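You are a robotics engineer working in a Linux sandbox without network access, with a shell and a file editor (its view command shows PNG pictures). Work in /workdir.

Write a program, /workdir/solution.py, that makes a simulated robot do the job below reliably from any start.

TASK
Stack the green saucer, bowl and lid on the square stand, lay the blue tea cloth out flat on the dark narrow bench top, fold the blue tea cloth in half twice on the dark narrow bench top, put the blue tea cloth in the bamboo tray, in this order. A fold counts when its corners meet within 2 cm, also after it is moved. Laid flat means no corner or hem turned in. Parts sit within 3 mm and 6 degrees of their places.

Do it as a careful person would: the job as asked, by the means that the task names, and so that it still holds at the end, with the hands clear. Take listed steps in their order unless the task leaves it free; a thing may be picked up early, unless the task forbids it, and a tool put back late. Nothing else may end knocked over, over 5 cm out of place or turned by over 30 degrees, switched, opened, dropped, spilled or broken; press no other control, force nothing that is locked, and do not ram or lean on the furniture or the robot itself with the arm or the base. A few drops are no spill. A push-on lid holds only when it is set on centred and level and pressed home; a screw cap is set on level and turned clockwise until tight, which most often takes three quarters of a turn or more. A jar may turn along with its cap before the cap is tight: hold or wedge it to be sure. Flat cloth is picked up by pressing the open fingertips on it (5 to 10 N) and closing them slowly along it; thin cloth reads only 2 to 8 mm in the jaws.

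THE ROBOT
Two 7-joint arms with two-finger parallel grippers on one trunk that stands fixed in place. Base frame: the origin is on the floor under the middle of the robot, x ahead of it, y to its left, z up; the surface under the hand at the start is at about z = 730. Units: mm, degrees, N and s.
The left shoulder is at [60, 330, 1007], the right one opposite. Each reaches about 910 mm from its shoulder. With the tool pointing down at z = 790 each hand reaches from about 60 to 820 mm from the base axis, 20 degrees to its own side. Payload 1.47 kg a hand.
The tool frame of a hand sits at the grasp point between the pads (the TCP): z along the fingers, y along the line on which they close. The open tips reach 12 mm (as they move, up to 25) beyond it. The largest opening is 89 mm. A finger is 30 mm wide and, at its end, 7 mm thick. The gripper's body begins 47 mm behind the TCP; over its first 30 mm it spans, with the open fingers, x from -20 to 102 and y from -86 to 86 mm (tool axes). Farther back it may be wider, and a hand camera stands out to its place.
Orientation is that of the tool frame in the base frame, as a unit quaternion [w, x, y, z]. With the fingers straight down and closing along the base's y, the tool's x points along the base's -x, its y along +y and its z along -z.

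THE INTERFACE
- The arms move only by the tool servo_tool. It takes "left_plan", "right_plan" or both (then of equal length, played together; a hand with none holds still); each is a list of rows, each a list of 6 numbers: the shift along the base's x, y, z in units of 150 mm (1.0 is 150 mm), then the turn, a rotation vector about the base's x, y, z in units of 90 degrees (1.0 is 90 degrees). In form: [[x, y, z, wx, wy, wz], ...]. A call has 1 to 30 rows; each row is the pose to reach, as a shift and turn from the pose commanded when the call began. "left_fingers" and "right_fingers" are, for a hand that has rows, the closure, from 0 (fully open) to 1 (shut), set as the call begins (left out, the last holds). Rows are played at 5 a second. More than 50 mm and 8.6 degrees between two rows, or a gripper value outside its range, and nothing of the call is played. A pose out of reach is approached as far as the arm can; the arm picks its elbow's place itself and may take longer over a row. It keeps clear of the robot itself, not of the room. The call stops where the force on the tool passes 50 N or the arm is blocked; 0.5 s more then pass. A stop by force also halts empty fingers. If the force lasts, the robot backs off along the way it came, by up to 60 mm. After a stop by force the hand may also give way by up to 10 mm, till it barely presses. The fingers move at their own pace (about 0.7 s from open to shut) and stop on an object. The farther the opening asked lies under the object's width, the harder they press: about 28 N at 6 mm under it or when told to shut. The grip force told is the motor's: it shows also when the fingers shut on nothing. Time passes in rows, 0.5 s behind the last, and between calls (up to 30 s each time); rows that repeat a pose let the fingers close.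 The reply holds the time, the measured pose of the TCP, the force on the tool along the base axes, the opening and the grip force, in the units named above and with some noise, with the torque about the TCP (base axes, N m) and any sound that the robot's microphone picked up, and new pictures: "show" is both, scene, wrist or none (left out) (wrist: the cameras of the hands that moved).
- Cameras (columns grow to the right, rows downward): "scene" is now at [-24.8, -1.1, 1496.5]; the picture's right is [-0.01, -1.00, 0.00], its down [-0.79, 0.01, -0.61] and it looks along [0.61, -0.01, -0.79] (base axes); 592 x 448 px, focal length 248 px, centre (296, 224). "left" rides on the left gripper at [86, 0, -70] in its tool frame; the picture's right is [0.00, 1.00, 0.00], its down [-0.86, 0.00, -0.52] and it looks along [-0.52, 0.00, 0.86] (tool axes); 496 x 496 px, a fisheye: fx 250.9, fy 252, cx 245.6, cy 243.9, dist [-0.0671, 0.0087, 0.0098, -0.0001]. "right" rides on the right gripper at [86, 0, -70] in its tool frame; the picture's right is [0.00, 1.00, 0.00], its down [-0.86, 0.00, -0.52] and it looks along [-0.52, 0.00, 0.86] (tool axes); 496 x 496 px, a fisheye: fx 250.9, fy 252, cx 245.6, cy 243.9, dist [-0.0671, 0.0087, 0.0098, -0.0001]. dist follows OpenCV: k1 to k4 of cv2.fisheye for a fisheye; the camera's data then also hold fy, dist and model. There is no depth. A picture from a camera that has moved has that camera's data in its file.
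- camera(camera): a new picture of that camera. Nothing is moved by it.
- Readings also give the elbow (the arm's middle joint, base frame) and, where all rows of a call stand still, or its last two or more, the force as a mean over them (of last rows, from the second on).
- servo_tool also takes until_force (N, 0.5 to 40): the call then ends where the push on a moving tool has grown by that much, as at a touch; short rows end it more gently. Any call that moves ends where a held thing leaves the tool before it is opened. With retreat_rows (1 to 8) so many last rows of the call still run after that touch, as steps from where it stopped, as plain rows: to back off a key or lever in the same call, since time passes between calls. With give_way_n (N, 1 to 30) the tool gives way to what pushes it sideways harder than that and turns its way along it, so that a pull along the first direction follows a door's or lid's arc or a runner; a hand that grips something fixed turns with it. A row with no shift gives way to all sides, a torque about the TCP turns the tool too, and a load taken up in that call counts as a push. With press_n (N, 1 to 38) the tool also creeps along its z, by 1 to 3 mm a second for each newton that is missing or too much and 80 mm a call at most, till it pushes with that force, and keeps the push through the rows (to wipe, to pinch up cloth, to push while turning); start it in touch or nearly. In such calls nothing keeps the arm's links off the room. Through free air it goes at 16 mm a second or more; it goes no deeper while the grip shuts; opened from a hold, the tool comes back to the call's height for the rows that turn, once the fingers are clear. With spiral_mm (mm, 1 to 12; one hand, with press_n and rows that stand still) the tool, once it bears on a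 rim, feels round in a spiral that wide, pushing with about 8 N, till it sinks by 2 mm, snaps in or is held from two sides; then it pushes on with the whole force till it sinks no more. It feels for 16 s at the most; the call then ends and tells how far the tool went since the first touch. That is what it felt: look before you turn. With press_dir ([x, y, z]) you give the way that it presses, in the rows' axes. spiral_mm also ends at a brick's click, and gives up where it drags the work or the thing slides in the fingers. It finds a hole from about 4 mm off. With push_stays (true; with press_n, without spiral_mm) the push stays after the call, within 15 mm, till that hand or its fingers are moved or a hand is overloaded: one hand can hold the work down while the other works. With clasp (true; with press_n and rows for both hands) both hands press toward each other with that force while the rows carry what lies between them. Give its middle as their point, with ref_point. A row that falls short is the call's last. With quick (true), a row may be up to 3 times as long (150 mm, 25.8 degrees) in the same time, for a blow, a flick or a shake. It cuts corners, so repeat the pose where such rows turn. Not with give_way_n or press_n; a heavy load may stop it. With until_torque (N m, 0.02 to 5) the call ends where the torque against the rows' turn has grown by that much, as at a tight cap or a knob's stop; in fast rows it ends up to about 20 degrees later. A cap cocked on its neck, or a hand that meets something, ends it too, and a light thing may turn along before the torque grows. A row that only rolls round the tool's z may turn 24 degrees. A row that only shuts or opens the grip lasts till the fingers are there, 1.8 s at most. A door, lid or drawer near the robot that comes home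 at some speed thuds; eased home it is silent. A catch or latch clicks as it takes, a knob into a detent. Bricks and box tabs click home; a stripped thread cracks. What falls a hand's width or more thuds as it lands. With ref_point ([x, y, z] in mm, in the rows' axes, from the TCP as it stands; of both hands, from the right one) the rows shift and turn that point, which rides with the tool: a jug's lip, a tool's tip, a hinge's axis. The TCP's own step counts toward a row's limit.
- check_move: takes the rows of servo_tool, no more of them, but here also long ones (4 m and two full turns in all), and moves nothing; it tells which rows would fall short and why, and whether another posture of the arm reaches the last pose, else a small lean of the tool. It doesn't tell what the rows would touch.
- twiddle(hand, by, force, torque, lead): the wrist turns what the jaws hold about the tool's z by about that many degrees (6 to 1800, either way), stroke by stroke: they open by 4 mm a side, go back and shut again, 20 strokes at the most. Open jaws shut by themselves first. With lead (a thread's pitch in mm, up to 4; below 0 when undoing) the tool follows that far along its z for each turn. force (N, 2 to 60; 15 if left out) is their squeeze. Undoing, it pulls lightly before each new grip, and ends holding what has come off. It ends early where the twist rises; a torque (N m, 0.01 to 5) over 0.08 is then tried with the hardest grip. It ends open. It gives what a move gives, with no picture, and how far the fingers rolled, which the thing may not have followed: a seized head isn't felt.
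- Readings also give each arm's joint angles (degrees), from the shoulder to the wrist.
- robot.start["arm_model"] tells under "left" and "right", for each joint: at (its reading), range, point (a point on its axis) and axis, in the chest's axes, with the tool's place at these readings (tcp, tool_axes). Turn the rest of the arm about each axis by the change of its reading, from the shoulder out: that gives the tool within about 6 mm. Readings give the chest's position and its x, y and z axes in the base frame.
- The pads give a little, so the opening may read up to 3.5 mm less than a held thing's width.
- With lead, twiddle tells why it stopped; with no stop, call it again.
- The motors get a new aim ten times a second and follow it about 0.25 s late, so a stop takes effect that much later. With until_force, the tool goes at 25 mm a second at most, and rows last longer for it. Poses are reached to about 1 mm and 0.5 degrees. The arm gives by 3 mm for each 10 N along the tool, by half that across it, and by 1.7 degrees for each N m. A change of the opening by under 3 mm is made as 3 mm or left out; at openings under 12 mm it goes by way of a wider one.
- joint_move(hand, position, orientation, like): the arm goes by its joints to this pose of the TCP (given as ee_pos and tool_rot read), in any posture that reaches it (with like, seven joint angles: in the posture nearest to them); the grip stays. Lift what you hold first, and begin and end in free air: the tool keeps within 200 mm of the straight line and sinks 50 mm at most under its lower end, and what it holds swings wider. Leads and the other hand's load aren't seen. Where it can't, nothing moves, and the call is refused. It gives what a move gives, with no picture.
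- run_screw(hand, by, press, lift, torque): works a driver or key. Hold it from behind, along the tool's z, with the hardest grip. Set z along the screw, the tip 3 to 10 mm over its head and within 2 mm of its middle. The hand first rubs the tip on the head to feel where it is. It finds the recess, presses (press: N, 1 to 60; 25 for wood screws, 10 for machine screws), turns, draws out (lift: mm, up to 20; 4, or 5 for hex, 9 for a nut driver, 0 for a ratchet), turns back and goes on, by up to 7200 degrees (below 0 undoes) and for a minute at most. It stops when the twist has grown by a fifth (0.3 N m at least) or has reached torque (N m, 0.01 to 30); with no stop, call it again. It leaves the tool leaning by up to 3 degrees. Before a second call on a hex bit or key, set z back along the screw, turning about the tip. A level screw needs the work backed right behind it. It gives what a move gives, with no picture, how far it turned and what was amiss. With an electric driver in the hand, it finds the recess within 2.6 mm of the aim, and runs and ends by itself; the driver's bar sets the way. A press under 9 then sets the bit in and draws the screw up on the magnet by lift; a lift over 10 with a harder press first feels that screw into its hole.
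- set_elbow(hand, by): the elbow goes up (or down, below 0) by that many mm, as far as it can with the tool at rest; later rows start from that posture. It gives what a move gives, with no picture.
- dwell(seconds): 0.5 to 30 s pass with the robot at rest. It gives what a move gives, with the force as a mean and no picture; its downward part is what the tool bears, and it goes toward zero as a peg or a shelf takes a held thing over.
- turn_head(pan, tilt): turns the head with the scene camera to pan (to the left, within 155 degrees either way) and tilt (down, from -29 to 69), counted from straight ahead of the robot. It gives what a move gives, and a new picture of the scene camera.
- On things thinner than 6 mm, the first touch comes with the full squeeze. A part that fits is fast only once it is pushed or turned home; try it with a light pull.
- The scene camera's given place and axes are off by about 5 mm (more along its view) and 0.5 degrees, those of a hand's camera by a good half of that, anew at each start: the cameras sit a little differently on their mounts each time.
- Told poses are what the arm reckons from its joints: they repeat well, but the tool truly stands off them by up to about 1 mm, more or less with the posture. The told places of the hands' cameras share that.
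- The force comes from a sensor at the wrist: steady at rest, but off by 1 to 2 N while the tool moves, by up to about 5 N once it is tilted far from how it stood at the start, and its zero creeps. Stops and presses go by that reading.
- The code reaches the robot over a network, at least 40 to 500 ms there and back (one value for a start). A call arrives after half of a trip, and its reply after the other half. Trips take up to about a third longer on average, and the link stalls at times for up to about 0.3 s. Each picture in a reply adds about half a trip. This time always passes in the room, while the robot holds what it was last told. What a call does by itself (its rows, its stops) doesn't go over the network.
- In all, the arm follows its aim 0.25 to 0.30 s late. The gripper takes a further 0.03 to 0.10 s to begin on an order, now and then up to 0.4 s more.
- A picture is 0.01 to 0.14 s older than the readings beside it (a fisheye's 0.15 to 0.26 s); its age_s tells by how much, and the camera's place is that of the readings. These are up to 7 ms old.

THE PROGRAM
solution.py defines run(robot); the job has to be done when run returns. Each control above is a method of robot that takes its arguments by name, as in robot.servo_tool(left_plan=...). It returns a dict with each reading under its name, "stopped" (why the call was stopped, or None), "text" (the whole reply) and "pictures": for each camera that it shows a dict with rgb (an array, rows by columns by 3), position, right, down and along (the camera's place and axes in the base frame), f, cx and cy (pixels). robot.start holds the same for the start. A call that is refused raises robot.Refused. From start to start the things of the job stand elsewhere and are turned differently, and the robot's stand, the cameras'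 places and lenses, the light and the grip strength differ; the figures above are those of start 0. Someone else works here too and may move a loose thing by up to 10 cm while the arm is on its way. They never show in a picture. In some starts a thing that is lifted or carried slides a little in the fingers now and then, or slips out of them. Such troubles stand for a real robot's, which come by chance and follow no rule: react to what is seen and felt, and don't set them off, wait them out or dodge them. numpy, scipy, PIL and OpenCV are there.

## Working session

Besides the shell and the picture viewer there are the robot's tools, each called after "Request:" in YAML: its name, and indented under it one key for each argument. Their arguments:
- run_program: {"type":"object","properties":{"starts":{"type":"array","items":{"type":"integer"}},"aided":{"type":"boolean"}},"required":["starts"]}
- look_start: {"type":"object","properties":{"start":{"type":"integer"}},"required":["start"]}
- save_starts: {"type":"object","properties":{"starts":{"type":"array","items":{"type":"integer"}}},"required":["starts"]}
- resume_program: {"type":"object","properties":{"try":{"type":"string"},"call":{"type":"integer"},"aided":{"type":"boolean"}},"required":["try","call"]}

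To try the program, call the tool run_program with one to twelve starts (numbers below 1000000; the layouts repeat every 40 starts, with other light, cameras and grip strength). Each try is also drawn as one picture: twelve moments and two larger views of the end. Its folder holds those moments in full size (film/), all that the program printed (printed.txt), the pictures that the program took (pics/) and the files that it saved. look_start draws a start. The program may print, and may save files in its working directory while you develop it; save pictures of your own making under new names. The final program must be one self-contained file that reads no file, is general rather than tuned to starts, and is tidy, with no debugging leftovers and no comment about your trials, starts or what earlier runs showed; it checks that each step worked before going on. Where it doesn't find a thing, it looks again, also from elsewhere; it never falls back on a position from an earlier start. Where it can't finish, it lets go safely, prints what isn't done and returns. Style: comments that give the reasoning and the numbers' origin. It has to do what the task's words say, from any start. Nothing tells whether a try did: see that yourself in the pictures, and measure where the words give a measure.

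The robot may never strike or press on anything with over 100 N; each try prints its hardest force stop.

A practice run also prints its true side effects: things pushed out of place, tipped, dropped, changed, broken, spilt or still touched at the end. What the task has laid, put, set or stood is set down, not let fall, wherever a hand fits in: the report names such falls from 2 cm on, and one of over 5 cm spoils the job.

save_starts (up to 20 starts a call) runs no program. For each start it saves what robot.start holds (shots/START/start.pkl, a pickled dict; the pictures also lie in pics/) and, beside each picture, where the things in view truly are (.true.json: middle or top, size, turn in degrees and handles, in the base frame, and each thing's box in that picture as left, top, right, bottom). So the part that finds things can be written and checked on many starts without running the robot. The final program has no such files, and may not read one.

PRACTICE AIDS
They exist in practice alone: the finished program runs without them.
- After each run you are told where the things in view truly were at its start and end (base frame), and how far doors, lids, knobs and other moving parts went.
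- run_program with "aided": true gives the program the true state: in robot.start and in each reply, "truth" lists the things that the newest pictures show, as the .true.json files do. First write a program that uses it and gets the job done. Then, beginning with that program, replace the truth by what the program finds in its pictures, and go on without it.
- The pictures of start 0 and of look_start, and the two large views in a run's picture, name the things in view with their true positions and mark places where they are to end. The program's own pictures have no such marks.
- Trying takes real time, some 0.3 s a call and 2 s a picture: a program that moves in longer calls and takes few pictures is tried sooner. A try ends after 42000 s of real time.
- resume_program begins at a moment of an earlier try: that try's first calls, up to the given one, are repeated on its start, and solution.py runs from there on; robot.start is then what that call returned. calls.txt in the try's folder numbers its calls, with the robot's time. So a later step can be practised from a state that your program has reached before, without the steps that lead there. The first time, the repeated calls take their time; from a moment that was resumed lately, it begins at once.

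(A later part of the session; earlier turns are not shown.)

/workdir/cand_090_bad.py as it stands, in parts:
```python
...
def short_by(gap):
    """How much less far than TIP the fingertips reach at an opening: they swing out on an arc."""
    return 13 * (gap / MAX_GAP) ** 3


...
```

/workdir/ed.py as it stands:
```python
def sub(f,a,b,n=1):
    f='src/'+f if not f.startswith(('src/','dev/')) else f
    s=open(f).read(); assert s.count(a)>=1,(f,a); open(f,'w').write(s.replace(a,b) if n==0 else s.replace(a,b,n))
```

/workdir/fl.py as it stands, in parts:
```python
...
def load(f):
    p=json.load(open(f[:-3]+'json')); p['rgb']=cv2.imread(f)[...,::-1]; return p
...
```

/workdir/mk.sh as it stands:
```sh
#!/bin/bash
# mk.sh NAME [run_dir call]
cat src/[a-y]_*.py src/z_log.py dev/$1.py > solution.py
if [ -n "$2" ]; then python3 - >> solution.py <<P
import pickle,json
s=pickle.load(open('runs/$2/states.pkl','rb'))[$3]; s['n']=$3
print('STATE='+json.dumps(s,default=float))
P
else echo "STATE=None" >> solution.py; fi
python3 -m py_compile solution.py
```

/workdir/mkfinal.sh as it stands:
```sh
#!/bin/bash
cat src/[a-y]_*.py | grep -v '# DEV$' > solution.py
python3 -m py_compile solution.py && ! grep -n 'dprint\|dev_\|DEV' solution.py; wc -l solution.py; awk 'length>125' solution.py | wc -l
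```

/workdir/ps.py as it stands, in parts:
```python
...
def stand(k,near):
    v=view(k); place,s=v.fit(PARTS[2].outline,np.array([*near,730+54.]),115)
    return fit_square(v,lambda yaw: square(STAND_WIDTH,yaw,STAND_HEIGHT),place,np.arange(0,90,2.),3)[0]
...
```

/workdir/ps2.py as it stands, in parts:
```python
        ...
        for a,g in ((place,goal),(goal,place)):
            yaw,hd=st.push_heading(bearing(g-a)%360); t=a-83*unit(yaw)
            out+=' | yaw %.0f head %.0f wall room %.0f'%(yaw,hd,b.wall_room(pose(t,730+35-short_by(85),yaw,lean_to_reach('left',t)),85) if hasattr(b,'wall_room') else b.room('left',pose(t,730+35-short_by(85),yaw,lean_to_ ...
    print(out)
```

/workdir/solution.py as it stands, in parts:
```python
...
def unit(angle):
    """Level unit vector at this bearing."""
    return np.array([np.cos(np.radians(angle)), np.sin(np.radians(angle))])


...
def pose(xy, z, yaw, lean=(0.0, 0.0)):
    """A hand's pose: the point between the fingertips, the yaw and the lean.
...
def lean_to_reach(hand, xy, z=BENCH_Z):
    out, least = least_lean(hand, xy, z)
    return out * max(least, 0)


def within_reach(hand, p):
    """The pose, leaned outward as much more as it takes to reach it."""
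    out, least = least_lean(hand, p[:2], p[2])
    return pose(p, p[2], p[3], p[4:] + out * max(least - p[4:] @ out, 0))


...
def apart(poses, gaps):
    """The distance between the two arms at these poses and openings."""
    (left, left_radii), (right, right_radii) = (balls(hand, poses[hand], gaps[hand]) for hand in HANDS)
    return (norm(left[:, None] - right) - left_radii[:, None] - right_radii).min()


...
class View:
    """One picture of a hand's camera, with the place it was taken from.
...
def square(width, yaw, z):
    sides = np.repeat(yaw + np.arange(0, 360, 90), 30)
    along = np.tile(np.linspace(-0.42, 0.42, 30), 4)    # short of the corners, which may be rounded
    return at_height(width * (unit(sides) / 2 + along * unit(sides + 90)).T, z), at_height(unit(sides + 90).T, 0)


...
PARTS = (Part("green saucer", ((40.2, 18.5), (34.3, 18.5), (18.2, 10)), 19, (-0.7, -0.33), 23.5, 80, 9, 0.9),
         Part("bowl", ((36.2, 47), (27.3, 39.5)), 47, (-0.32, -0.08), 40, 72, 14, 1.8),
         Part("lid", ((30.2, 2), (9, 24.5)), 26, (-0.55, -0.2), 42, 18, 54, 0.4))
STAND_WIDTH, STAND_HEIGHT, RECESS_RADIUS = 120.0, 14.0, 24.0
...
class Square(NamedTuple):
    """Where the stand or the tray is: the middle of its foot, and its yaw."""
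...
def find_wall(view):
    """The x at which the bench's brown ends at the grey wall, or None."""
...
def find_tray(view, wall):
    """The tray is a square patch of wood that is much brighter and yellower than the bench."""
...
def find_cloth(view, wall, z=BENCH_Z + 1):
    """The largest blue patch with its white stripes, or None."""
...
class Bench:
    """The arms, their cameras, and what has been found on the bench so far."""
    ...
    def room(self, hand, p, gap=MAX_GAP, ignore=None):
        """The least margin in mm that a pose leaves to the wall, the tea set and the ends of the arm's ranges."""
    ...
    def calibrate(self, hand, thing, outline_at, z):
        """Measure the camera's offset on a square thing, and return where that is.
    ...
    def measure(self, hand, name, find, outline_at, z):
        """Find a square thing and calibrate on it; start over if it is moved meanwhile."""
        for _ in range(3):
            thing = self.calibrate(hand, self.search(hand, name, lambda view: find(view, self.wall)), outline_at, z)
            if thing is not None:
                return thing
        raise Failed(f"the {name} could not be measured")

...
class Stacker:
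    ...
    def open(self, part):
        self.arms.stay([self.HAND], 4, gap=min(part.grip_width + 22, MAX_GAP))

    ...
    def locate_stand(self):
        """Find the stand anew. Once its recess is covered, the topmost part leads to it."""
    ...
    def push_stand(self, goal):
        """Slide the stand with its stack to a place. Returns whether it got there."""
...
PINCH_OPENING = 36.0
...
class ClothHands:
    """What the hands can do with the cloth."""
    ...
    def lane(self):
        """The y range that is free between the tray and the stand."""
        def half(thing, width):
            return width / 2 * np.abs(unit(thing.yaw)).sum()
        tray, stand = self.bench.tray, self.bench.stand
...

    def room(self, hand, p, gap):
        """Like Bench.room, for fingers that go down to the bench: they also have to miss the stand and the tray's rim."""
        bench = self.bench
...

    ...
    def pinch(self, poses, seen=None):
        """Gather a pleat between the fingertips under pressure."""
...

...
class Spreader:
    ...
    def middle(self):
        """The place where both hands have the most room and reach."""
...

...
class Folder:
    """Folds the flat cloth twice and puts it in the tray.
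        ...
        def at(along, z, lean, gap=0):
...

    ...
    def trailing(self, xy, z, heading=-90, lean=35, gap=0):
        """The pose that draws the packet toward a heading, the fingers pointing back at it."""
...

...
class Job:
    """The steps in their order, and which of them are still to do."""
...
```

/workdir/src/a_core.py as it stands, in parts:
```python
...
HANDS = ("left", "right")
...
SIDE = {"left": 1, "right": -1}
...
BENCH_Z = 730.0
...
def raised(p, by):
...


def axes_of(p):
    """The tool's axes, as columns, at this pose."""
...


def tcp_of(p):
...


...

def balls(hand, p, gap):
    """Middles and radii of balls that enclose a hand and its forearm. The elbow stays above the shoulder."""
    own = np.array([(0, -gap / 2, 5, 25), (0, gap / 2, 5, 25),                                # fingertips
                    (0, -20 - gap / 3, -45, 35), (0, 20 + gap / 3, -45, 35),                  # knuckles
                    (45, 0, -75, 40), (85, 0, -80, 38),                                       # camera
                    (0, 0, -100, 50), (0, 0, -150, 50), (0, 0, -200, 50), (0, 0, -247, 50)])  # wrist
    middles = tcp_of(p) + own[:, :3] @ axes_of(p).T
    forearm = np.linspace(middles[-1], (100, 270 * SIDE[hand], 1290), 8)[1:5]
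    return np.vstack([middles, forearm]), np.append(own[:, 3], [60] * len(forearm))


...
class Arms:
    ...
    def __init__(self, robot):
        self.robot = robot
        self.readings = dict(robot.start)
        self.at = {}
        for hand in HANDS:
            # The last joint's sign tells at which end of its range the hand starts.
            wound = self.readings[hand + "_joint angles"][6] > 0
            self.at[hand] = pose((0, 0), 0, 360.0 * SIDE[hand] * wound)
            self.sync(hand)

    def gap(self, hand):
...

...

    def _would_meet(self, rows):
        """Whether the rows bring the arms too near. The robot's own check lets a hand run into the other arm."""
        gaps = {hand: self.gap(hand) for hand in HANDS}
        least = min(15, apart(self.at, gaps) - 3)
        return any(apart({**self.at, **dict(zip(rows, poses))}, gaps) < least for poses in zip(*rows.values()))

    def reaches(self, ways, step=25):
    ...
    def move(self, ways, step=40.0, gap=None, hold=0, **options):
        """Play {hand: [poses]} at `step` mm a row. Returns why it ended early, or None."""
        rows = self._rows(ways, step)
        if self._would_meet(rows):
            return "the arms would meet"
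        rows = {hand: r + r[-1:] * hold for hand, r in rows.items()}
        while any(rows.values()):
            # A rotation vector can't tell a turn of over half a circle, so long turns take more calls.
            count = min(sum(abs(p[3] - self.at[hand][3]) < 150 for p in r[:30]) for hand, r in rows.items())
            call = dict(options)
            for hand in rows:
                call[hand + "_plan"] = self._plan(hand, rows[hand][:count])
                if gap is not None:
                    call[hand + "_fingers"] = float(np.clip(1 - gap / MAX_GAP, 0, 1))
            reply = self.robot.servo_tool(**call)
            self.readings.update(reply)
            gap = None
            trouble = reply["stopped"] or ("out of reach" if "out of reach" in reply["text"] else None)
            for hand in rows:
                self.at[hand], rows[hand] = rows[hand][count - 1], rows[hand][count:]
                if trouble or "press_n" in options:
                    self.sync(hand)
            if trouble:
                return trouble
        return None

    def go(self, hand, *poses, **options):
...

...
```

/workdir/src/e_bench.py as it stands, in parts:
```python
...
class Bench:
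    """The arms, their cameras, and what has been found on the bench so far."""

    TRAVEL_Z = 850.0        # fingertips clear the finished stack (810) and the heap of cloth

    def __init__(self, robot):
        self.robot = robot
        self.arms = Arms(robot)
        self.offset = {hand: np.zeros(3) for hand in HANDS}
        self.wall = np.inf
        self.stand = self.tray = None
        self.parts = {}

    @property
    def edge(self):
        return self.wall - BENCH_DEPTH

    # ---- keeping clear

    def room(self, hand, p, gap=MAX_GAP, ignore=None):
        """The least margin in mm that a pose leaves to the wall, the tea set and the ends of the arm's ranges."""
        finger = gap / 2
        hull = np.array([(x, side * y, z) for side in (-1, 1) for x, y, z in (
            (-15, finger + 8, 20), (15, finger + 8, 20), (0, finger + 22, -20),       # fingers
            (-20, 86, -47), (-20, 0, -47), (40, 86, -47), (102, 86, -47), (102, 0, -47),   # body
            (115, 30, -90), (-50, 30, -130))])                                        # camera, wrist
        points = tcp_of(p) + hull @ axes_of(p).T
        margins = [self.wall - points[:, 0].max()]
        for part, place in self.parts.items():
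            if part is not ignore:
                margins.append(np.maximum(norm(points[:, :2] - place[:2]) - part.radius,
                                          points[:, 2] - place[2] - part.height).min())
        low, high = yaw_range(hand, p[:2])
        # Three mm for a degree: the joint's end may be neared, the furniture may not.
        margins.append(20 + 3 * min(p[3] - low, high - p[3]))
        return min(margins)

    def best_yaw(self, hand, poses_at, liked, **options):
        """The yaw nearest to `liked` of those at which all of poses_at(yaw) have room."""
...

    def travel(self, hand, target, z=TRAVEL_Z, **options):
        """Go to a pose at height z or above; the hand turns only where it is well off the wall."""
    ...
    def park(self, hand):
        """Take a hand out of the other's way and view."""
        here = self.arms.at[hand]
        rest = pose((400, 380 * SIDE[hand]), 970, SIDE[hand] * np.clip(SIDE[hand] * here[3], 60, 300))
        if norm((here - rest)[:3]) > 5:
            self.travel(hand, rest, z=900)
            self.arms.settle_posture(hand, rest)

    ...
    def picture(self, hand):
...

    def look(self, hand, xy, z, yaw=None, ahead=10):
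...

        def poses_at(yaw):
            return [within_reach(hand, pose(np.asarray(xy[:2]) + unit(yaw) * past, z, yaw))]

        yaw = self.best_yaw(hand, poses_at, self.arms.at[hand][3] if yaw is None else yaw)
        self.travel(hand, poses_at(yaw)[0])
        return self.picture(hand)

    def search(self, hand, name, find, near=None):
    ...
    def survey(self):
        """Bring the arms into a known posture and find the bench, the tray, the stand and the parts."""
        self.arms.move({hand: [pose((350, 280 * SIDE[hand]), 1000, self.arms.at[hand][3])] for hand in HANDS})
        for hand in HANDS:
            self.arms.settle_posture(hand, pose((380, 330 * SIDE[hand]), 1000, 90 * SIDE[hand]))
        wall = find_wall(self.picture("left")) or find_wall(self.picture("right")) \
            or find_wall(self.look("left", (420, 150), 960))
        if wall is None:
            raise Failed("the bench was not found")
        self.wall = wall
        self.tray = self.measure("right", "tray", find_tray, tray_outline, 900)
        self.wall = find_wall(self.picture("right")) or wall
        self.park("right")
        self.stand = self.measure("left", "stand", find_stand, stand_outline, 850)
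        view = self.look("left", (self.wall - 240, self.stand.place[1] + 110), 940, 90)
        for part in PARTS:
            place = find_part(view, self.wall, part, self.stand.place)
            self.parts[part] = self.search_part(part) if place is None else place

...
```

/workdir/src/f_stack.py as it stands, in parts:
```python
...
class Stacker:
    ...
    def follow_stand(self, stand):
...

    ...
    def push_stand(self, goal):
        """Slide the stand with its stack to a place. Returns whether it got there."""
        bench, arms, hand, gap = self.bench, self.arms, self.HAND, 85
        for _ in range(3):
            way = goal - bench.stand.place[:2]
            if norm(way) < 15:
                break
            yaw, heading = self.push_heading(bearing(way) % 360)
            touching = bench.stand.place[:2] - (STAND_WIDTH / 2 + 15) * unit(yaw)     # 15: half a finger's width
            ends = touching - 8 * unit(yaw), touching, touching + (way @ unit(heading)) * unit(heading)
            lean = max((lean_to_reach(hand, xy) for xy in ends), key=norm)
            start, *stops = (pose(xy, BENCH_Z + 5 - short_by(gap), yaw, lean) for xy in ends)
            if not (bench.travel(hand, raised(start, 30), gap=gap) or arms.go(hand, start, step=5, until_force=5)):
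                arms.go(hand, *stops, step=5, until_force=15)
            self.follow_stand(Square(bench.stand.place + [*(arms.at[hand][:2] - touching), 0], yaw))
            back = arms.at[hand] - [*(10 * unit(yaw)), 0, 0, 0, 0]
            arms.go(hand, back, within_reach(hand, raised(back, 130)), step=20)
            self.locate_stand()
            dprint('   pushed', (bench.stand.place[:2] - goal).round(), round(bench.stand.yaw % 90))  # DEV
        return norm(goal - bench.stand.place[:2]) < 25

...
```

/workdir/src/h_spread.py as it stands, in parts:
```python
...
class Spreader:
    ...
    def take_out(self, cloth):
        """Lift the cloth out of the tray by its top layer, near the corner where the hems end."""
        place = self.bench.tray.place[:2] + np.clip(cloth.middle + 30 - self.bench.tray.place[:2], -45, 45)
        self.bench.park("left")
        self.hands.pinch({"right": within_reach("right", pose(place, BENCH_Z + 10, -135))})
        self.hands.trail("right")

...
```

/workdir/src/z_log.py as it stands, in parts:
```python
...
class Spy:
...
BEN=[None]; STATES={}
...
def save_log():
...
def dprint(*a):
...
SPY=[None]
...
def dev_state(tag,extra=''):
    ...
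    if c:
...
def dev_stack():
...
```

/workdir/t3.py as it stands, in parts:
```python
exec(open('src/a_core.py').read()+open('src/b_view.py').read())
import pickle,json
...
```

```bash
cd /workdir && cat > ps3.py <<'E'
import cv2,glob,json,numpy as np
exec(open('solution.py').read())
def pics(d): return sorted((int(f.split('/')[-1].split('_')[0]),f) for f in glob.glob('runs/%s/pics/*right.png'%d))
def view(f):
    p=json.load(open(f[:-3]+'json')); p['rgb']=cv2.imread(f)[...,::-1]; return View(p)
def truth(s):
    T={}
    for f in glob.glob('shots/%d/pics/*.true.json'%(s%40)):
        for t in json.load(open(f))['things']: T[t['name']]=t
    return T
for s in (6005,6017,6036):
    T=truth(s); wall=T['bamboo tray']['centre'][0]+247
    v=view(pics('090_start%d'%s)[-2][1]); tray=find_tray(v,wall); c=find_cloth(v,wall)
    b=Bench.__new__(Bench); b.wall=wall; b.parts={}; b.tray=tray; sd=T['square brewing stand']; b.stand=Square(np.array([*sd['centre'][:2],730.]),sd['yaw'])
    h=ClothHands.__new__(ClothHands); h.bench=b
    place=tray.place[:2]+np.clip(c.middle+30-tray.place[:2],-45,45)
    p=within_reach('right',pose(place,740,-135))
    print(s,'wall',wall,'tray',tray.place.round(),round(tray.yaw),'cloth',c.middle.round(),'room',round(h.room('right',p,36)),'wall only',round(b.room('right',p,36)))
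# arms' distance while trailing in
f=Folder.__new__(Folder)
for edge in (200,300,400,450):
  for y in (60,160,181,260):
    out=[]
    for py in (380,480,520):
        m=min(apart({'right':f.trailing((edge+x,y),z,0,lean),'left':pose((400,py),970,yaw)},{'left':gl,'right':0}) for x,z,lean in ((-35,165,15),(-35,80,15),(30,50,25),(90,42,25),(150,42,25)) for yaw in (60,90,150,200,300) for gl in (0,89))
        out.append(round(m))
    print(edge,y,out)
E
python ps3.py; sed -n 1,200p src/z_log.py; cat dev/t3.py
```

```text
6005 wall 747.0 tray [ 595. -107.  730.] 3 cloth [615. -74.] room -26 wall only -26
6017 wall 747.0 tray [ 629. -108.  730.] 3 cloth [657. -78.] room -60 wall only -60
6036 wall 747.0 tray [642. -37. 730.] 3 cloth [670.  -3.] room -70 wall only -70
200 60 [154, 210, 226]
200 160 [58, 119, 134]
200 181 [39, 101, 116]
200 260 [-21, 40, 52]
300 60 [115, 205, 242]
300 160 [43, 115, 150]
300 181 [34, 98, 131]
300 260 [-37, 43, 68]
400 60 [94, 186, 225]
400 160 [17, 94, 130]
400 181 [8, 75, 111]
400 260 [-46, 17, 45]
450 60 [99, 189, 227]
450 160 [26, 99, 134]
450 181 [11, 81, 115]
450 260 [-38, 23, 53]


# ================= development only =================
import pickle, time as _time
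LOG = []
def truth(rep):
    t = rep.get('truth') or []
    if isinstance(t, dict): t = t.get('things', t)
    return {x['name']: x for x in t}
TRUE = {}
class Spy:
    def __init__(s, robot):
        s._r = robot; s.start = robot.start; s.Refused = robot.Refused; s.n = 0; s.state = dict(robot.start)
        TRUE.update(truth(robot.start))
    def __getattr__(s, name):
        f = getattr(s._r, name)
        def g(**kw):
            if BEN[0] is not None: STATES[s.n]=snapshot(BEN[0])
            rep = f(**kw); s.n += 1
            s.state.update({k: v for k, v in rep.items() if k != 'pictures'})
            TRUE.update(truth(rep))
            bad = [l for l in rep.get('text', '').split('\n') if 'out of reach' in l]
            if name != 'check_move' and (rep.get('stopped') or bad) and 'as was asked' not in str(rep.get('stopped')): dprint('   [%d] %s' % (s.n, str(rep.get('stopped') or bad[0])[:170]))
            if rep.get('pictures'):
                LOG.append(dict(n=s.n, tag=TAG[0], pictures={k:dict(p,rgb=cv2.imencode('.jpg',np.asarray(p['rgb']),[1,93])[1].tobytes()) for k,p in rep['pictures'].items()}, truth=truth(rep), state={k: v for k, v in s.state.items() if k.startswith(('left_', 'right_', 'clock'))}))
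            return rep
        return g
TAG = ['']
BEN=[None]; STATES={}
def snapshot(B):
    return dict(wall=B.wall,offset={h:list(v) for h,v in B.offset.items()},stand=B.stand and [list(B.stand.place),B.stand.yaw],tray=B.tray and [list(B.tray.place),B.tray.yaw],at={h:list(v) for h,v in B.arms.at.items()})
def save_log():
    if BEN[0] is not None: STATES[SPY[0].n]=snapshot(BEN[0])
    pickle.dump(LOG, open('log.pkl', 'wb')); pickle.dump(STATES, open('states.pkl','wb'))
NAME={'green saucer':'green saucer','bowl':'brewing bowl','lid':'brewing bowl lid'}
def _tr(part):
    t=TRUE.get(NAME[part.name]); return t and np.array(t['centre'],float)-[0,0,part.height/2]
def dev_pick(part,seen,support):
    t=_tr(part)
    if t is not None and (support<.6 or norm(seen-t)>2.5): dprint('   hover err',np.round(seen-t,1),'%.2f'%support)
def dev_last(part,rise,d,support):
    if support<.5 or norm(d[:2])>4: dprint('   last look',part.name,round(rise),d.round(1),'%.2f'%support)
_ST=[0]
def dev_stand(place,support):
    t=TRUE.get('square brewing stand')
    if t: _ST[0]=place[:2]-t['centre'][:2]
    if support<.35 or norm(np.atleast_1d(_ST[0]))>2: dprint('   stand err',np.round(_ST[0],1),'%.2f'%support)
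def dev_hand(part,foot,tilt,support,yaw,slid):
    t=_tr(part); o=''
    if t is not None:
        e=foot-t; e[:2]-=_ST[0]; o='rel err along %.1f across %.1f z %.1f'%(e[:2]@unit(yaw),e[:2]@unit(yaw+90),e[2])
    dprint('   HAND',part.name,o,'tilt %.1f %.2f'%(tilt,support),'slid',np.round(slid,1))

_DF=[None]
def dprint(*a):
    if _DF[0] is None: _DF[0]=open('dev.txt','w')
    print(*a,file=_DF[0],flush=True)
    if a and str(a[0]).startswith('  !!'): _NB[0]+=1
_NB=[0]; _T0=_time.time(); LIMIT=[2600,6]
def dev_bound():
    if _time.time()-_T0>LIMIT[0] or _NB[0]>LIMIT[1]: raise Failed('dev bound')
np.set_printoptions(precision=1,suppress=True,linewidth=200)
SPY=[None]
def tc(): return TRUE.get('blue tea cloth')
def dev_state(tag,extra=''):
    s=SPY[0].state; c=tc(); o=''
    if c:
        C=np.array(c['own_corners']); o=' '.join('%.0f,%.0f,%.0f'%(p[0],p[1],p[2]-730) for p in C)+' top%.0f op%.2f'%(c['top_z']-730,c['lies_open'])
        D=sorted(norm(C[i]-C[j]) for i in range(4) for j in range(i))
        if D[0]>150: o+=' L '+' '.join('%.0f'%v for v in norm(C-np.roll(C,-1,0)))+' D %.0f %.0f'%(norm(C[0]-C[2]),norm(C[1]-C[3]))
        if D[1]<60: o+=' PAIRS %.0f %.0f'%(D[0],D[1]) if D[5]>100 else ' SPREAD %.1f'%D[5]
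    dprint(' #%d %-7s gap %.1f %.1f |'%(SPY[0].n,tag,s['left_finger_gap'],s['right_finger_gap']),o,extra)
def dev_cloth(cloth):
    LOG[-1]['offset']=cloth.view.place-np.array(cloth.view.picture['position']); LOG[-1]['see']=cloth.z
    dev_state('see'+('' if cloth.whole else '-cut'),'| d %.0f %.0f w %.0f %.0f dent %.1f'%(*cloth.depths,*cloth.widths,cloth.dent))
def quick_survey(robot):
    robot=Spy(robot); SPY[0]=robot
    B=Bench(robot); TAG[0]='survey'; BEN[0]=B
    B.search_part=lambda p: None; B.search_part=lambda p: np.zeros(3)
    if STATE:
        robot.n=STATE['n']; B.wall=STATE['wall']; B.offset={h:np.array(v) for h,v in STATE['offset'].items()}
        B.stand,B.tray=(Square(np.array(STATE[k][0]),STATE[k][1]) for k in('stand','tray')); B.arms.at={h:np.array(v) for h,v in STATE['at'].items()}
    else: B.survey()
    B.parts={p:B.stand.place+[0,0,p.seat] for p in PARTS}
    dprint('edge %.0f'%B.edge,'offset',B.offset,'calls',robot.n); TAG[0]='cloth'
    return robot,B

STAGES=[False]
def dev_stage(hands):
    if STAGES[0]: dev_state('stage',' '.join('F%.0f'%SPY[0].state[h+'_contact_force'][2] for h in hands))
def dev_stack():
    try: return 'stack '+' '.join('%.1f/%s'%(norm(np.subtract(TRUE[n]['centre'],TRUE['square brewing stand']['centre'])[:2]),TRUE[n]['tilt']) for n in NAME.values())
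    except KeyError: return ''
MAXLAYS=6
import os as _os
STARTNO=int(_os.getcwd().split('start')[-1]) if 'start' in _os.getcwd() else 0
VARIANT=0
_run=run
def run(robot):
    t0=_time.time()
    robot=Spy(robot); SPY[0]=robot; dprint('VARIANT',VARIANT,STARTNO)
    J0=Job.stack
    def stack(self):
        B=BEN[0]=self.bench
        if STATE:
            robot.n=STATE['n']; B.wall=STATE['wall']; B.offset={h:np.array(v) for h,v in STATE['offset'].items()}
            B.stand,B.tray=(Square(np.array(STATE[k][0]),STATE[k][1]) for k in('stand','tray')); B.arms.at={h:np.array(v) for h,v in STATE['at'].items()}
            B.parts={p:B.stand.place+[0,0,p.seat] for p in PARTS}; self.stacker.stacked=list(PARTS)
        else: J0(self)
        dprint('STACKED #%d edge %.0f lane %.0f %.0f'%(robot.n,B.edge,*self.hands.lane()), dev_stack())
    Job.stack=stack
    try: _run(robot)
    finally:
        dev_state('END',dev_stack()+' real %.0f'%(_time.time()-t0)); save_log()
```

```bash
cd /workdir && cp -r src src_old13 && cat > e92.py <<'E'
from ed import sub
sub('src/a_core.py','''def balls(hand, p, gap):''','''def hull(p, gap):
    """The outermost points of a hand at this pose and opening."""
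    finger = gap / 2
    own = np.array([(x, side * y, z) for side in (-1, 1) for x, y, z in (
        (-15, finger + 8, 20), (15, finger + 8, 20), (0, finger + 22, -20),             # fingers
        (-20, 86, -47), (-20, 0, -47), (40, 86, -47), (102, 86, -47), (102, 0, -47),    # body
        (115, 30, -90), (-50, 30, -130))])                                              # camera, wrist
    return tcp_of(p) + own @ axes_of(p).T


def balls(hand, p, gap):''')
sub('src/a_core.py','''        self.readings = dict(robot.start)
''','''        self.readings = dict(robot.start)
        self.wall = np.inf      # the x that no hand may pass, once it is known
''')
sub('src/a_core.py','''    def _would_meet(self, rows):
        """Whether the rows bring the arms too near. The robot's own check lets a hand run into the other arm."""
        gaps = {hand: self.gap(hand) for hand in HANDS}
        least = min(15, apart(self.at, gaps) - 3)
        return any(apart({**self.at, **dict(zip(rows, poses))}, gaps) < least for poses in zip(*rows.values()))
''','''    def _hindrance(self, rows):
        """What the rows would run into, or None. The robot's own check lets a hand hit the wall or the other arm.

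        A hand that is too near already may still move, as long as it gets no nearer."""
        gaps = {hand: self.gap(hand) for hand in HANDS}
        for hand in rows:
            now, *then = (hull(p, gaps[hand])[:, 0].max() for p in [self.at[hand], *rows[hand]])
            dev_wall(hand, self.wall - max(then), rows[hand][-1])  # DEV
            if max(then) > max(self.wall, now + 1):
                return "the wall is in the way"
        least = min(15, apart(self.at, gaps) - 3)
        if any(apart({**self.at, **dict(zip(rows, poses))}, gaps) < least for poses in zip(*rows.values())):
            return "the arms would meet"
        return None
''')
sub('src/a_core.py','''        if self._would_meet(rows):
            return "the arms would meet"
''','''        trouble = self._hindrance(rows)
        if trouble:
            dprint('   HINDERED', trouble)  # DEV
            return trouble
''')
sub('src/e_bench.py','''        self.wall = np.inf
''','')
sub('src/e_bench.py','''    @property
    def edge(self):''','''    @property
    def wall(self):
        return self.arms.wall

    @property
    def edge(self):''')
sub('src/e_bench.py','''        finger = gap / 2
        hull = np.array([(x, side * y, z) for side in (-1, 1) for x, y, z in (
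            (-15, finger + 8, 20), (15, finger + 8, 20), (0, finger + 22, -20),       # fingers
            (-20, 86, -47), (-20, 0, -47), (40, 86, -47), (102, 86, -47), (102, 0, -47),   # body
            (115, 30, -90), (-50, 30, -130))])                                        # camera, wrist
        points = tcp_of(p) + hull @ axes_of(p).T
''','''        points = hull(p, gap)
''')
sub('src/e_bench.py','''        self.wall = wall
''','''        self.arms.wall = wall
''')
sub('src/e_bench.py','''        self.wall = find_wall(self.picture("right")) or wall''','''        self.arms.wall = find_wall(self.picture("right")) or wall''')
sub('src/e_bench.py','''the heap of cloth
''','''the heap of cloth
    REST = {"left": (400, 500), "right": (400, -380)}   # the right hand trails the packet from as far left as y = 260
''')
sub('src/e_bench.py','pose((400, 380 * SIDE[hand]), 970,','pose(self.REST[hand], 970,')
sub('src/f_stack.py','''            if not (bench.travel(hand, raised(start, 30), gap=gap) or arms.go(hand, start, step=5, until_force=5)):
                arms.go(hand, *stops, step=5, until_force=15)
            self.follow_stand(Square(bench.stand.place + [*(arms.at[hand][:2] - touching), 0], yaw))
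''','''            dprint('   push room %.0f yaw %.0f' % (bench.room(hand, start, gap), yaw))  # DEV
            if bench.room(hand, start, gap) < 5:    # the hand seldom fits between the stand and the wall
                break
            if not (bench.travel(hand, raised(start, 30), gap=gap) or arms.go(hand, start, step=5, until_force=5)):
                arms.go(hand, *stops, step=5, until_force=15)
                self.follow_stand(Square(bench.stand.place + [*(arms.at[hand][:2] - touching), 0], yaw))
''')
sub('src/h_spread.py','''        self.bench.park("left")
        self.hands.pinch({"right": within_reach("right", pose(place, BENCH_Z + 10, -135))})
''','''
        def poses_at(yaw):
            return [within_reach("right", pose(place, BENCH_Z + 10, yaw))]

        self.bench.park("left")
        self.hands.pinch({"right": poses_at(self.bench.best_yaw("right", poses_at, -135, gap=PINCH_OPENING))[0]})
''')
for f in ('src/z_log.py','dev/t3.py'):
    s=open(f).read().replace("B.wall=STATE","B.arms.wall=STATE"); open(f,'w').write(s)
open('src/z_log.py','a').write('''
def dev_wall(hand,margin,p):
    if margin<15: dprint('   WALL #%d'%SPY[0].n,hand,'%.0f'%margin,p.round())
''')
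E
python e92.py && ./mkfinal.sh && diff final_091.py solution.py; sed -i 's/b\.wall=/b.arms=Arms.__new__(Arms); b.arms.wall=/' ps.py ps2.py ps3.py
sed -i "s/b.parts={}$/b.parts={}/; s/yaw,hd=st.push_heading/b.parts={p:np.array([*a,730+p.seat]) for p in PARTS}; yaw,hd=st.push_heading/; s/730+35-short_by/730+5-short_by/g" ps2.py; python ps2.py | grep '|'
```

```text
1898 solution.py
0
104a105,114
> def hull(p, gap):
>     """The outermost points of a hand at this pose and opening."""
>     finger = gap / 2
>     own = np.array([(x, side * y, z) for side in (-1, 1) for x, y, z in (
>         (-15, finger + 8, 20), (15, finger + 8, 20), (0, finger + 22, -20),             # fingers
>         (-20, 86, -47), (-20, 0, -47), (40, 86, -47), (102, 86, -47), (102, 0, -47),    # body
>         (115, 30, -90), (-50, 30, -130))])                                              # camera, wrist
>     return tcp_of(p) + own @ axes_of(p).T
> 
> 
127a138
>         self.wall = np.inf      # the x that no hand may pass, once it is known
178,179c189,192
<     def _would_meet(self, rows):
<         """Whether the rows bring the arms too near. The robot's own check lets a hand run into the other arm."""
---
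>     def _hindrance(self, rows):
>         """What the rows would run into, or None. The robot's own check lets a hand hit the wall or the other arm.
> 
>         A hand that is too near already may still move, as long as it gets no nearer."""
180a194,197
>         for hand in rows:
>             now, *then = (hull(p, gaps[hand])[:, 0].max() for p in [self.at[hand], *rows[hand]])
>             if max(then) > max(self.wall, now + 1):
>                 return "the wall is in the way"
182c199,201
<         return any(apart({**self.at, **dict(zip(rows, poses))}, gaps) < least for poses in zip(*rows.values()))
---
>         if any(apart({**self.at, **dict(zip(rows, poses))}, gaps) < least for poses in zip(*rows.values())):
>             return "the arms would meet"
>         return None
192,193c211,213
<         if self._would_meet(rows):
<             return "the arms would meet"
---
>         trouble = self._hindrance(rows)
>         if trouble:
>             return trouble
696a717
>     REST = {"left": (400, 500), "right": (400, -380)}   # the right hand trails the packet from as far left as y = 260
702d722
<         self.wall = np.inf
706a727,730
>     def wall(self):
>         return self.arms.wall
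> 
>     @property
714,719c738
<         finger = gap / 2
<         hull = np.array([(x, side * y, z) for side in (-1, 1) for x, y, z in (
<             (-15, finger + 8, 20), (15, finger + 8, 20), (0, finger + 22, -20),       # fingers
<             (-20, 86, -47), (-20, 0, -47), (40, 86, -47), (102, 86, -47), (102, 0, -47),   # body
<             (115, 30, -90), (-50, 30, -130))])                                        # camera, wrist
<         points = tcp_of(p) + hull @ axes_of(p).T
---
>         points = hull(p, gap)
753c772
<         rest = pose((400, 380 * SIDE[hand]), 970, SIDE[hand] * np.clip(SIDE[hand] * here[3], 60, 300))
---
>         rest = pose(self.REST[hand], 970, SIDE[hand] * np.clip(SIDE[hand] * here[3], 60, 300))
819c838
<         self.wall = wall
---
>         self.arms.wall = wall
821c840
<         self.wall = find_wall(self.picture("right")) or wall
---
>         self.arms.wall = find_wall(self.picture("right")) or wall
1085a1105,1106
>             if bench.room(hand, start, gap) < 5:    # the hand seldom fits between the stand and the wall
>                 break
1088c1109
<             self.follow_stand(Square(bench.stand.place + [*(arms.at[hand][:2] - touching), 0], yaw))
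---
>                 self.follow_stand(Square(bench.stand.place + [*(arms.at[hand][:2] - touching), 0], yaw))
1546a1568,1571
> 
>         def poses_at(yaw):
>             return [within_reach("right", pose(place, BENCH_Z + 10, yaw))]
> 
1548c1573
<         self.hands.pinch({"right": within_reach("right", pose(place, BENCH_Z + 10, -135))})
---
>         self.hands.pinch({"right": poses_at(self.bench.best_yaw("right", poses_at, -135, gap=PINCH_OPENING))[0]})
19 wall-stand 270 edge 177 yaw -26 missing -2 lane mid 40 | yaw 64 head 80 wall room 27 | yaw 244 head 260 wall room 27
27 wall-stand 221 edge 226 yaw 23 missing 18 lane mid -20 | yaw 113 head 100 wall room 22 | yaw 293 head 280 wall room 27
28 wall-stand 138 edge 309 yaw -1 missing -2 lane mid -10 | yaw 89 head 100 wall room 27 | yaw 269 head 280 wall room 27
32 wall-stand 349 edge 98 yaw 0 missing 99 lane mid 40 | yaw 90 head 80 wall room 27 | yaw 270 head 260 wall room 27
35 wall-stand 332 edge 115 yaw -22 missing 105 lane mid -14 | yaw 68 head 80 wall room 27 | yaw 248 head 260 wall room 27
```

```bash
cd /workdir && cp solution.py cand_092.py && cat > dev/w1.py <<'E'
MAXLAYS=8
LIMIT[:]=[4500,8]
_run=run
def run(robot):
    print('REPLY:',robot.start['text'][:900])
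    robot=Spy(robot); SPY[0]=robot
    def stack(self):
        B=BEN[0]=self.bench; A=B.arms
        print('at',A.at)
        A.go('left',A.at['left']+[-40,0,100,0,0,0],step=10,until_force=10)
        A.wall=847.
        B.stand=Square(np.array([718.,360,730]),75.); B.parts={p:B.stand.place+[0,0,p.seat] for p in PARTS}; self.stacker.stacked=list(PARTS)
        B.park('left')
        B.tray=B.measure('right','tray',find_tray,tray_outline,900); B.park('right')
        self.stacker.locate_stand()
        B.stand=B.calibrate('left',B.stand,lambda yaw: square(STAND_WIDTH,yaw,STAND_HEIGHT),900) or B.stand
        self.stacker.locate_stand()
        n=robot.n; r=self.stacker.push_stand(B.stand.place[:2]+[-24,0]); print('corrective push:',r,'calls',robot.n-n)
        t=B.stand.place[:2]-83*unit(165); n=robot.n
        print('guard:',B.travel('left',pose(t,754,165,lean_to_reach('left',t))),'calls',robot.n-n)
        self.stand_was=np.array([718.,223]); self.left_to_do=list(self.STEPS[1:])
        self.hands.expected=B.tray.place[:2]
        dprint('lane',self.hands.lane(),B.offset)
    Job.stack=stack
    try: _run(robot)
    finally: dev_state('END',dev_stack()); save_log()
E
./mk.sh w1
```

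```text
(no output)
```

Request:
resume_program:
  try: "090_start6038"
  call: 1572
  aided: true

```text
start 6038: the program ran to its end; ended at 3872 s after 30 calls; force stops 2, the hardest at 105 N; side effects: none; picture: runs/092_start6038/film.png
truly, at the start (base frame, mm): square brewing stand middle [726.0, 221.0, 737.0], turned 75.0 degrees; green saucer middle [783.0, 386.0, 739.0], turned -177.0 degrees; brewing bowl middle [588.0, 378.0, 753.0], turned -145.0 degrees; brewing bowl lid middle [502.0, 260.0, 743.0], turned -172.0 degrees; blue tea cloth middle [677.0, 3.0, 748.0], its own corners [[682.0, -51.0, 731.0], [629.0, 62.0, 731.0], [706.0, 109.0, 743.0], [745.0, -90.0, 731.0]], 29% lying open; dark narrow bench top top [624.0, -265.0, 730.0], turned -90.0 degrees; cloth tray top [600.0, -255.0, 735.0], turned -90.0 degrees; bamboo tray middle [600.0, -255.0, 739.0], turned -90.0 degrees; upper lantern storey middle [510.0, -455.0, 750.0], turned -90.0 degrees
truly, at the end (base frame, mm): square brewing stand middle [718.0, 356.0, 737.0], turned 75.0 degrees; green saucer middle [718.0, 356.0, 748.0], turned -77.0 degrees; brewing bowl middle [717.0, 356.0, 767.0], turned -144.0 degrees; brewing bowl lid middle [718.0, 355.0, 797.0], turned -170.0 degrees; blue tea cloth middle [677.0, -110.0, 741.0], its own corners [[730.0, -39.0, 740.0], [732.0, -46.0, 737.0], [732.0, -46.0, 736.0], [717.0, -37.0, 756.0]], 26% lying open; dark narrow bench top top [624.0, -265.0, 730.0], turned -90.0 degrees; cloth tray top [654.0, -139.0, 735.0], turned -82.0 degrees; upper lantern storey middle [510.0, -455.0, 750.0], turned -90.0 degrees; small pink petal middle [388.0, 697.0, 769.0], turned 0.0 degrees; lantern floor middle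 [510.0, -555.0, 745.0], turned -90.0 degrees; small pink petal middle [458.0, 731.0, 769.0], turned 0.0 degrees; small pink petal middle [388.0, 765.0, 769.0], turned 0.0 degrees; large lantern roof middle [635.0, -500.0, 753.0], turned -90.0 degrees; petal rack middle [453.0, 765.0, 740.0], turned -90.0 degrees; small pink petal middle [458.0, 799.0, 769.0], turned 0.0 degrees; frog finial middle [500.0, -670.0, 746.0], turned -90.0 degrees
REPLY: clock: 3807.1
left_ee_pos: [759.0, 333.4, 876.0]
left_tool_rot: [-0.013, 0.988, -0.128, 0.087]
left_contact_force: [-4.8, 0.1, 1.3]
left_moment: [0.01, -0.5, -0.06]
left_finger_gap: 84.8
left_finger_force: 0.0
left_joint angles: [26.0, 51.2, -42.6, 70.8, 37.1, 60.6, -32.8]
left_elbow: [303.0, 250.9, 1161.2]
right_ee_pos: [399.9, -380.1, 995.1]
right_tool_rot: [0.001, 0.707, 0.707, 0.0]
right_contact_force: [-0.6, -0.3, 0.7]
right_moment: [0.06, -0.1, -0.02]
right_finger_gap: 0.0
right_finger_force: 20.2
right_joint angles: [32.5, -31.9, -34.2, 136.3, -18.2, 71.7, -81.6]
right_elbow: [-23.7, -418.0, 1279.2]
left joints allow a turn about the tool's z of: [160.0, -210.0]
chest position: [-0.2, 0.0, 1007.2]
chest axes: [[1.0, 0.0, 0.0002], [0.0, 1.0, 0.0], [-0.0002, 0.0, 1.0]]
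head pan, tilt: [3.2, 48.3]
stops so far: 2, the hardest at 105 N
stopped in row 17 (left hand): the force on the t
at {'left': array([763.4, 333.5, 851.4, 165.2,  10.1,   0.2]), 'right': array([ 399.9, -380.1,  970.1,  -90. ,    0.1,   -0.1])}
corrective push: True calls 0
guard: the wall is in the way calls 0
Stopping: dev bound.
Not done: lay the cloth flat; fold the cloth twice; put the cloth in the tray; put the stand back.
```

```bash
cd /workdir; cat runs/092_start6038/dev.txt; tail -32 runs/092_start6038/calls.txt | tr '\n' ';'; cat > ps4.py <<'E'
exec(open('cand_092.py').read())
for yaw in (255,260,265,270):
    t=np.array([718,356.])-83*unit(255)
    p=pose(t,735-short_by(85),yaw,lean_to_reach('left',t)); H=hull(p,85)
    print(yaw,p.round(),(847-H[:,0]).round())
E
python ps4.py
```

```text
   push room -59 yaw 166
   WALL #22 left -59 [798. 336. 754. 165.   9.   0.]
   HINDERED the wall is in the way
lane (np.float64(-32.763694187715885), np.float64(284.02722133927995)) {'left': array([ 0. , -3.2, -0. ]), 'right': array([ 0.6,  0.2, -1.6])}
   push room -1 yaw 255
   check [-0.1 -1.2 54. ] 0.72
 #30 END     gap 40.0 40.0 | 730,-39,10 732,-46,7 732,-46,6 717,-37,26 top29 op0.26 SPREAD 26.6 stack 0.0/0 1.0/0 1.0/0
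1571 3802.3 s camera;1572 3807.1 s servo_tool;1573 3812.2 s servo_tool;1574 3815.6 s servo_tool;1575 3817.0 s joint_move;1576 3819.6 s servo_tool;1577 3819.9 s camera;1578 3822.2 s servo_tool;1579 3822.5 s camera;1580 3827.5 s servo_tool;1581 3829.7 s servo_tool;1582 3829.9 s camera;1583 3833.5 s servo_tool;1584 3836.9 s joint_move;1585 3840.7 s servo_tool;1586 3840.9 s camera;1587 3843.6 s servo_tool;1588 3843.8 s camera;1589 3848.8 s servo_tool;1590 3850.9 s servo_tool;1591 3851.1 s camera;1592 3856.1 s servo_tool;1593 3858.2 s servo_tool;1594 3858.4 s camera;1595 3861.0 s servo_tool;1596 3862.8 s servo_tool;1597 3864.3 s servo_tool;1598 3864.6 s camera;1599 3867.4 s servo_tool;1600 3867.7 s camera;1601 3871.2 s servo_tool;1602 3872.2 s joint_move;255 [739. 436. 724. 255.   0.   0.] [160. 152. 170. 196. 113. 180. 164.  81. 107. 149.  63.  55.  45.  30.
 113.  14.  -2.  81.  49.  91.]
260 [739. 436. 724. 260.   0.   0.] [160. 155. 171. 196. 111. 185. 174.  90. 117. 146.  60.  55.  44.  26.
 111.  16.   5.  90.  58.  87.]
265 [739. 436. 724. 265.   0.   0.] [159. 157. 172. 195. 109. 190. 184.  99. 127. 142.  59.  56.  43.  24.
 109.  18.  13.  99.  68.  82.]
270 [739. 436. 724. 270.   0.   0.] [158. 158. 172. 194. 108. 194. 194. 108. 138. 138.  57.  57.  43.  22.
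 108.  22.  22. 108.  78.  78.]
```

```bash
cd /workdir && cat > e93.py <<'E'
from ed import sub
sub('src/f_stack.py','''            touching = bench.stand.place[:2] - (STAND_WIDTH / 2 + 15) * unit(yaw)     # 15: half a finger's width
''','''            # Half a finger's width off the side. Near the wall, as far along it as still has both fingers on it.
            middle = bench.stand.place[:2] - (STAND_WIDTH / 2 + 15) * unit(yaw)
            touching = max((middle + along * unit(yaw + 90) for along in (0, 12, -12)),
                           key=lambda xy: min(bench.room(hand, pose(xy, BENCH_Z, yaw), gap), 12))
''')
s=open('dev/w1.py').read().replace("    print('REPLY:',robot.start['text'][:900])\n","    global _T0; _T0=_time.time()\n"); open('dev/w1.py','w').write(s)
E
python e93.py && ./mkfinal.sh && cp solution.py cand_092.py && ./mk.sh w1
```

```text
1901 solution.py
0
```

Request:
resume_program:
  try: "090_start6038"
  call: 1572
  aided: true

```text
start 6038: the program ran to its end; ended at 4375 s after 234 calls; force stops 1, the hardest at 105 N; side effects: none; picture: runs/093_start6038/film.png
truly, at the start (base frame, mm): square brewing stand middle [726.0, 221.0, 737.0], turned 75.0 degrees; green saucer middle [783.0, 386.0, 739.0], turned -177.0 degrees; brewing bowl middle [588.0, 378.0, 753.0], turned -145.0 degrees; brewing bowl lid middle [502.0, 260.0, 743.0], turned -172.0 degrees; blue tea cloth middle [677.0, 3.0, 748.0], its own corners [[682.0, -51.0, 731.0], [629.0, 62.0, 731.0], [706.0, 109.0, 743.0], [745.0, -90.0, 731.0]], 29% lying open; dark narrow bench top top [624.0, -265.0, 730.0], turned -90.0 degrees; cloth tray top [600.0, -255.0, 735.0], turned -90.0 degrees; bamboo tray middle [600.0, -255.0, 739.0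], turned -90.0 degrees; upper lantern storey middle [510.0, -455.0, 750.0], turned -90.0 degrees
truly, at the end (base frame, mm): square brewing stand middle [711.0, 224.0, 737.0], turned 75.0 degrees; green saucer middle [712.0, 224.0, 748.0], turned -77.0 degrees; brewing bowl middle [711.0, 224.0, 767.0], turned -145.0 degrees; brewing bowl lid middle [712.0, 224.0, 797.0], turned -170.0 degrees; blue tea cloth middle [654.0, -142.0, 739.0], its own corners [[718.0, -77.0, 745.0], [718.0, -80.0, 743.0], [717.0, -78.0, 736.0], [708.0, -74.0, 749.0]], 27% lying open; dark narrow bench top top [624.0, -265.0, 730.0], turned -90.0 degrees; cloth tray top [654.0, -139.0, 735.0], turned -82.0 degrees; upper lantern storey middle [510.0, -455.0, 750.0], turned -90.0 degrees; lotus bud middle [527.0, 713.0, 796.0], turned -90.0 degrees; small pink petal middle [388.0, 697.0, 769.0], turned 0.0 degrees; lantern floor middle [510.0, -555.0, 745.0], turned -90.0 degrees; small pink petal middle [458.0, 731.0, 769.0], turned 0.0 degrees; small pink petal middle [388.0, 765.0, 769.0], turned 0.0 degrees; large lantern roof middle [635.0, -500.0, 753.0], turned -90.0 degrees; petal rack middle [453.0, 765.0, 740.0], turned -90.0 degrees; small pink petal middle [458.0, 799.0, 769.0], turned 0.0 degrees
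at {'left': array([763.4, 333.5, 851.4, 165.2,  10.1,   0.2]), 'right': array([ 399.9, -380.1,  970.1,  -90. ,    0.1,   -0.1])}
corrective push: True calls 0
guard: the wall is in the way calls 0
The job is done.
```

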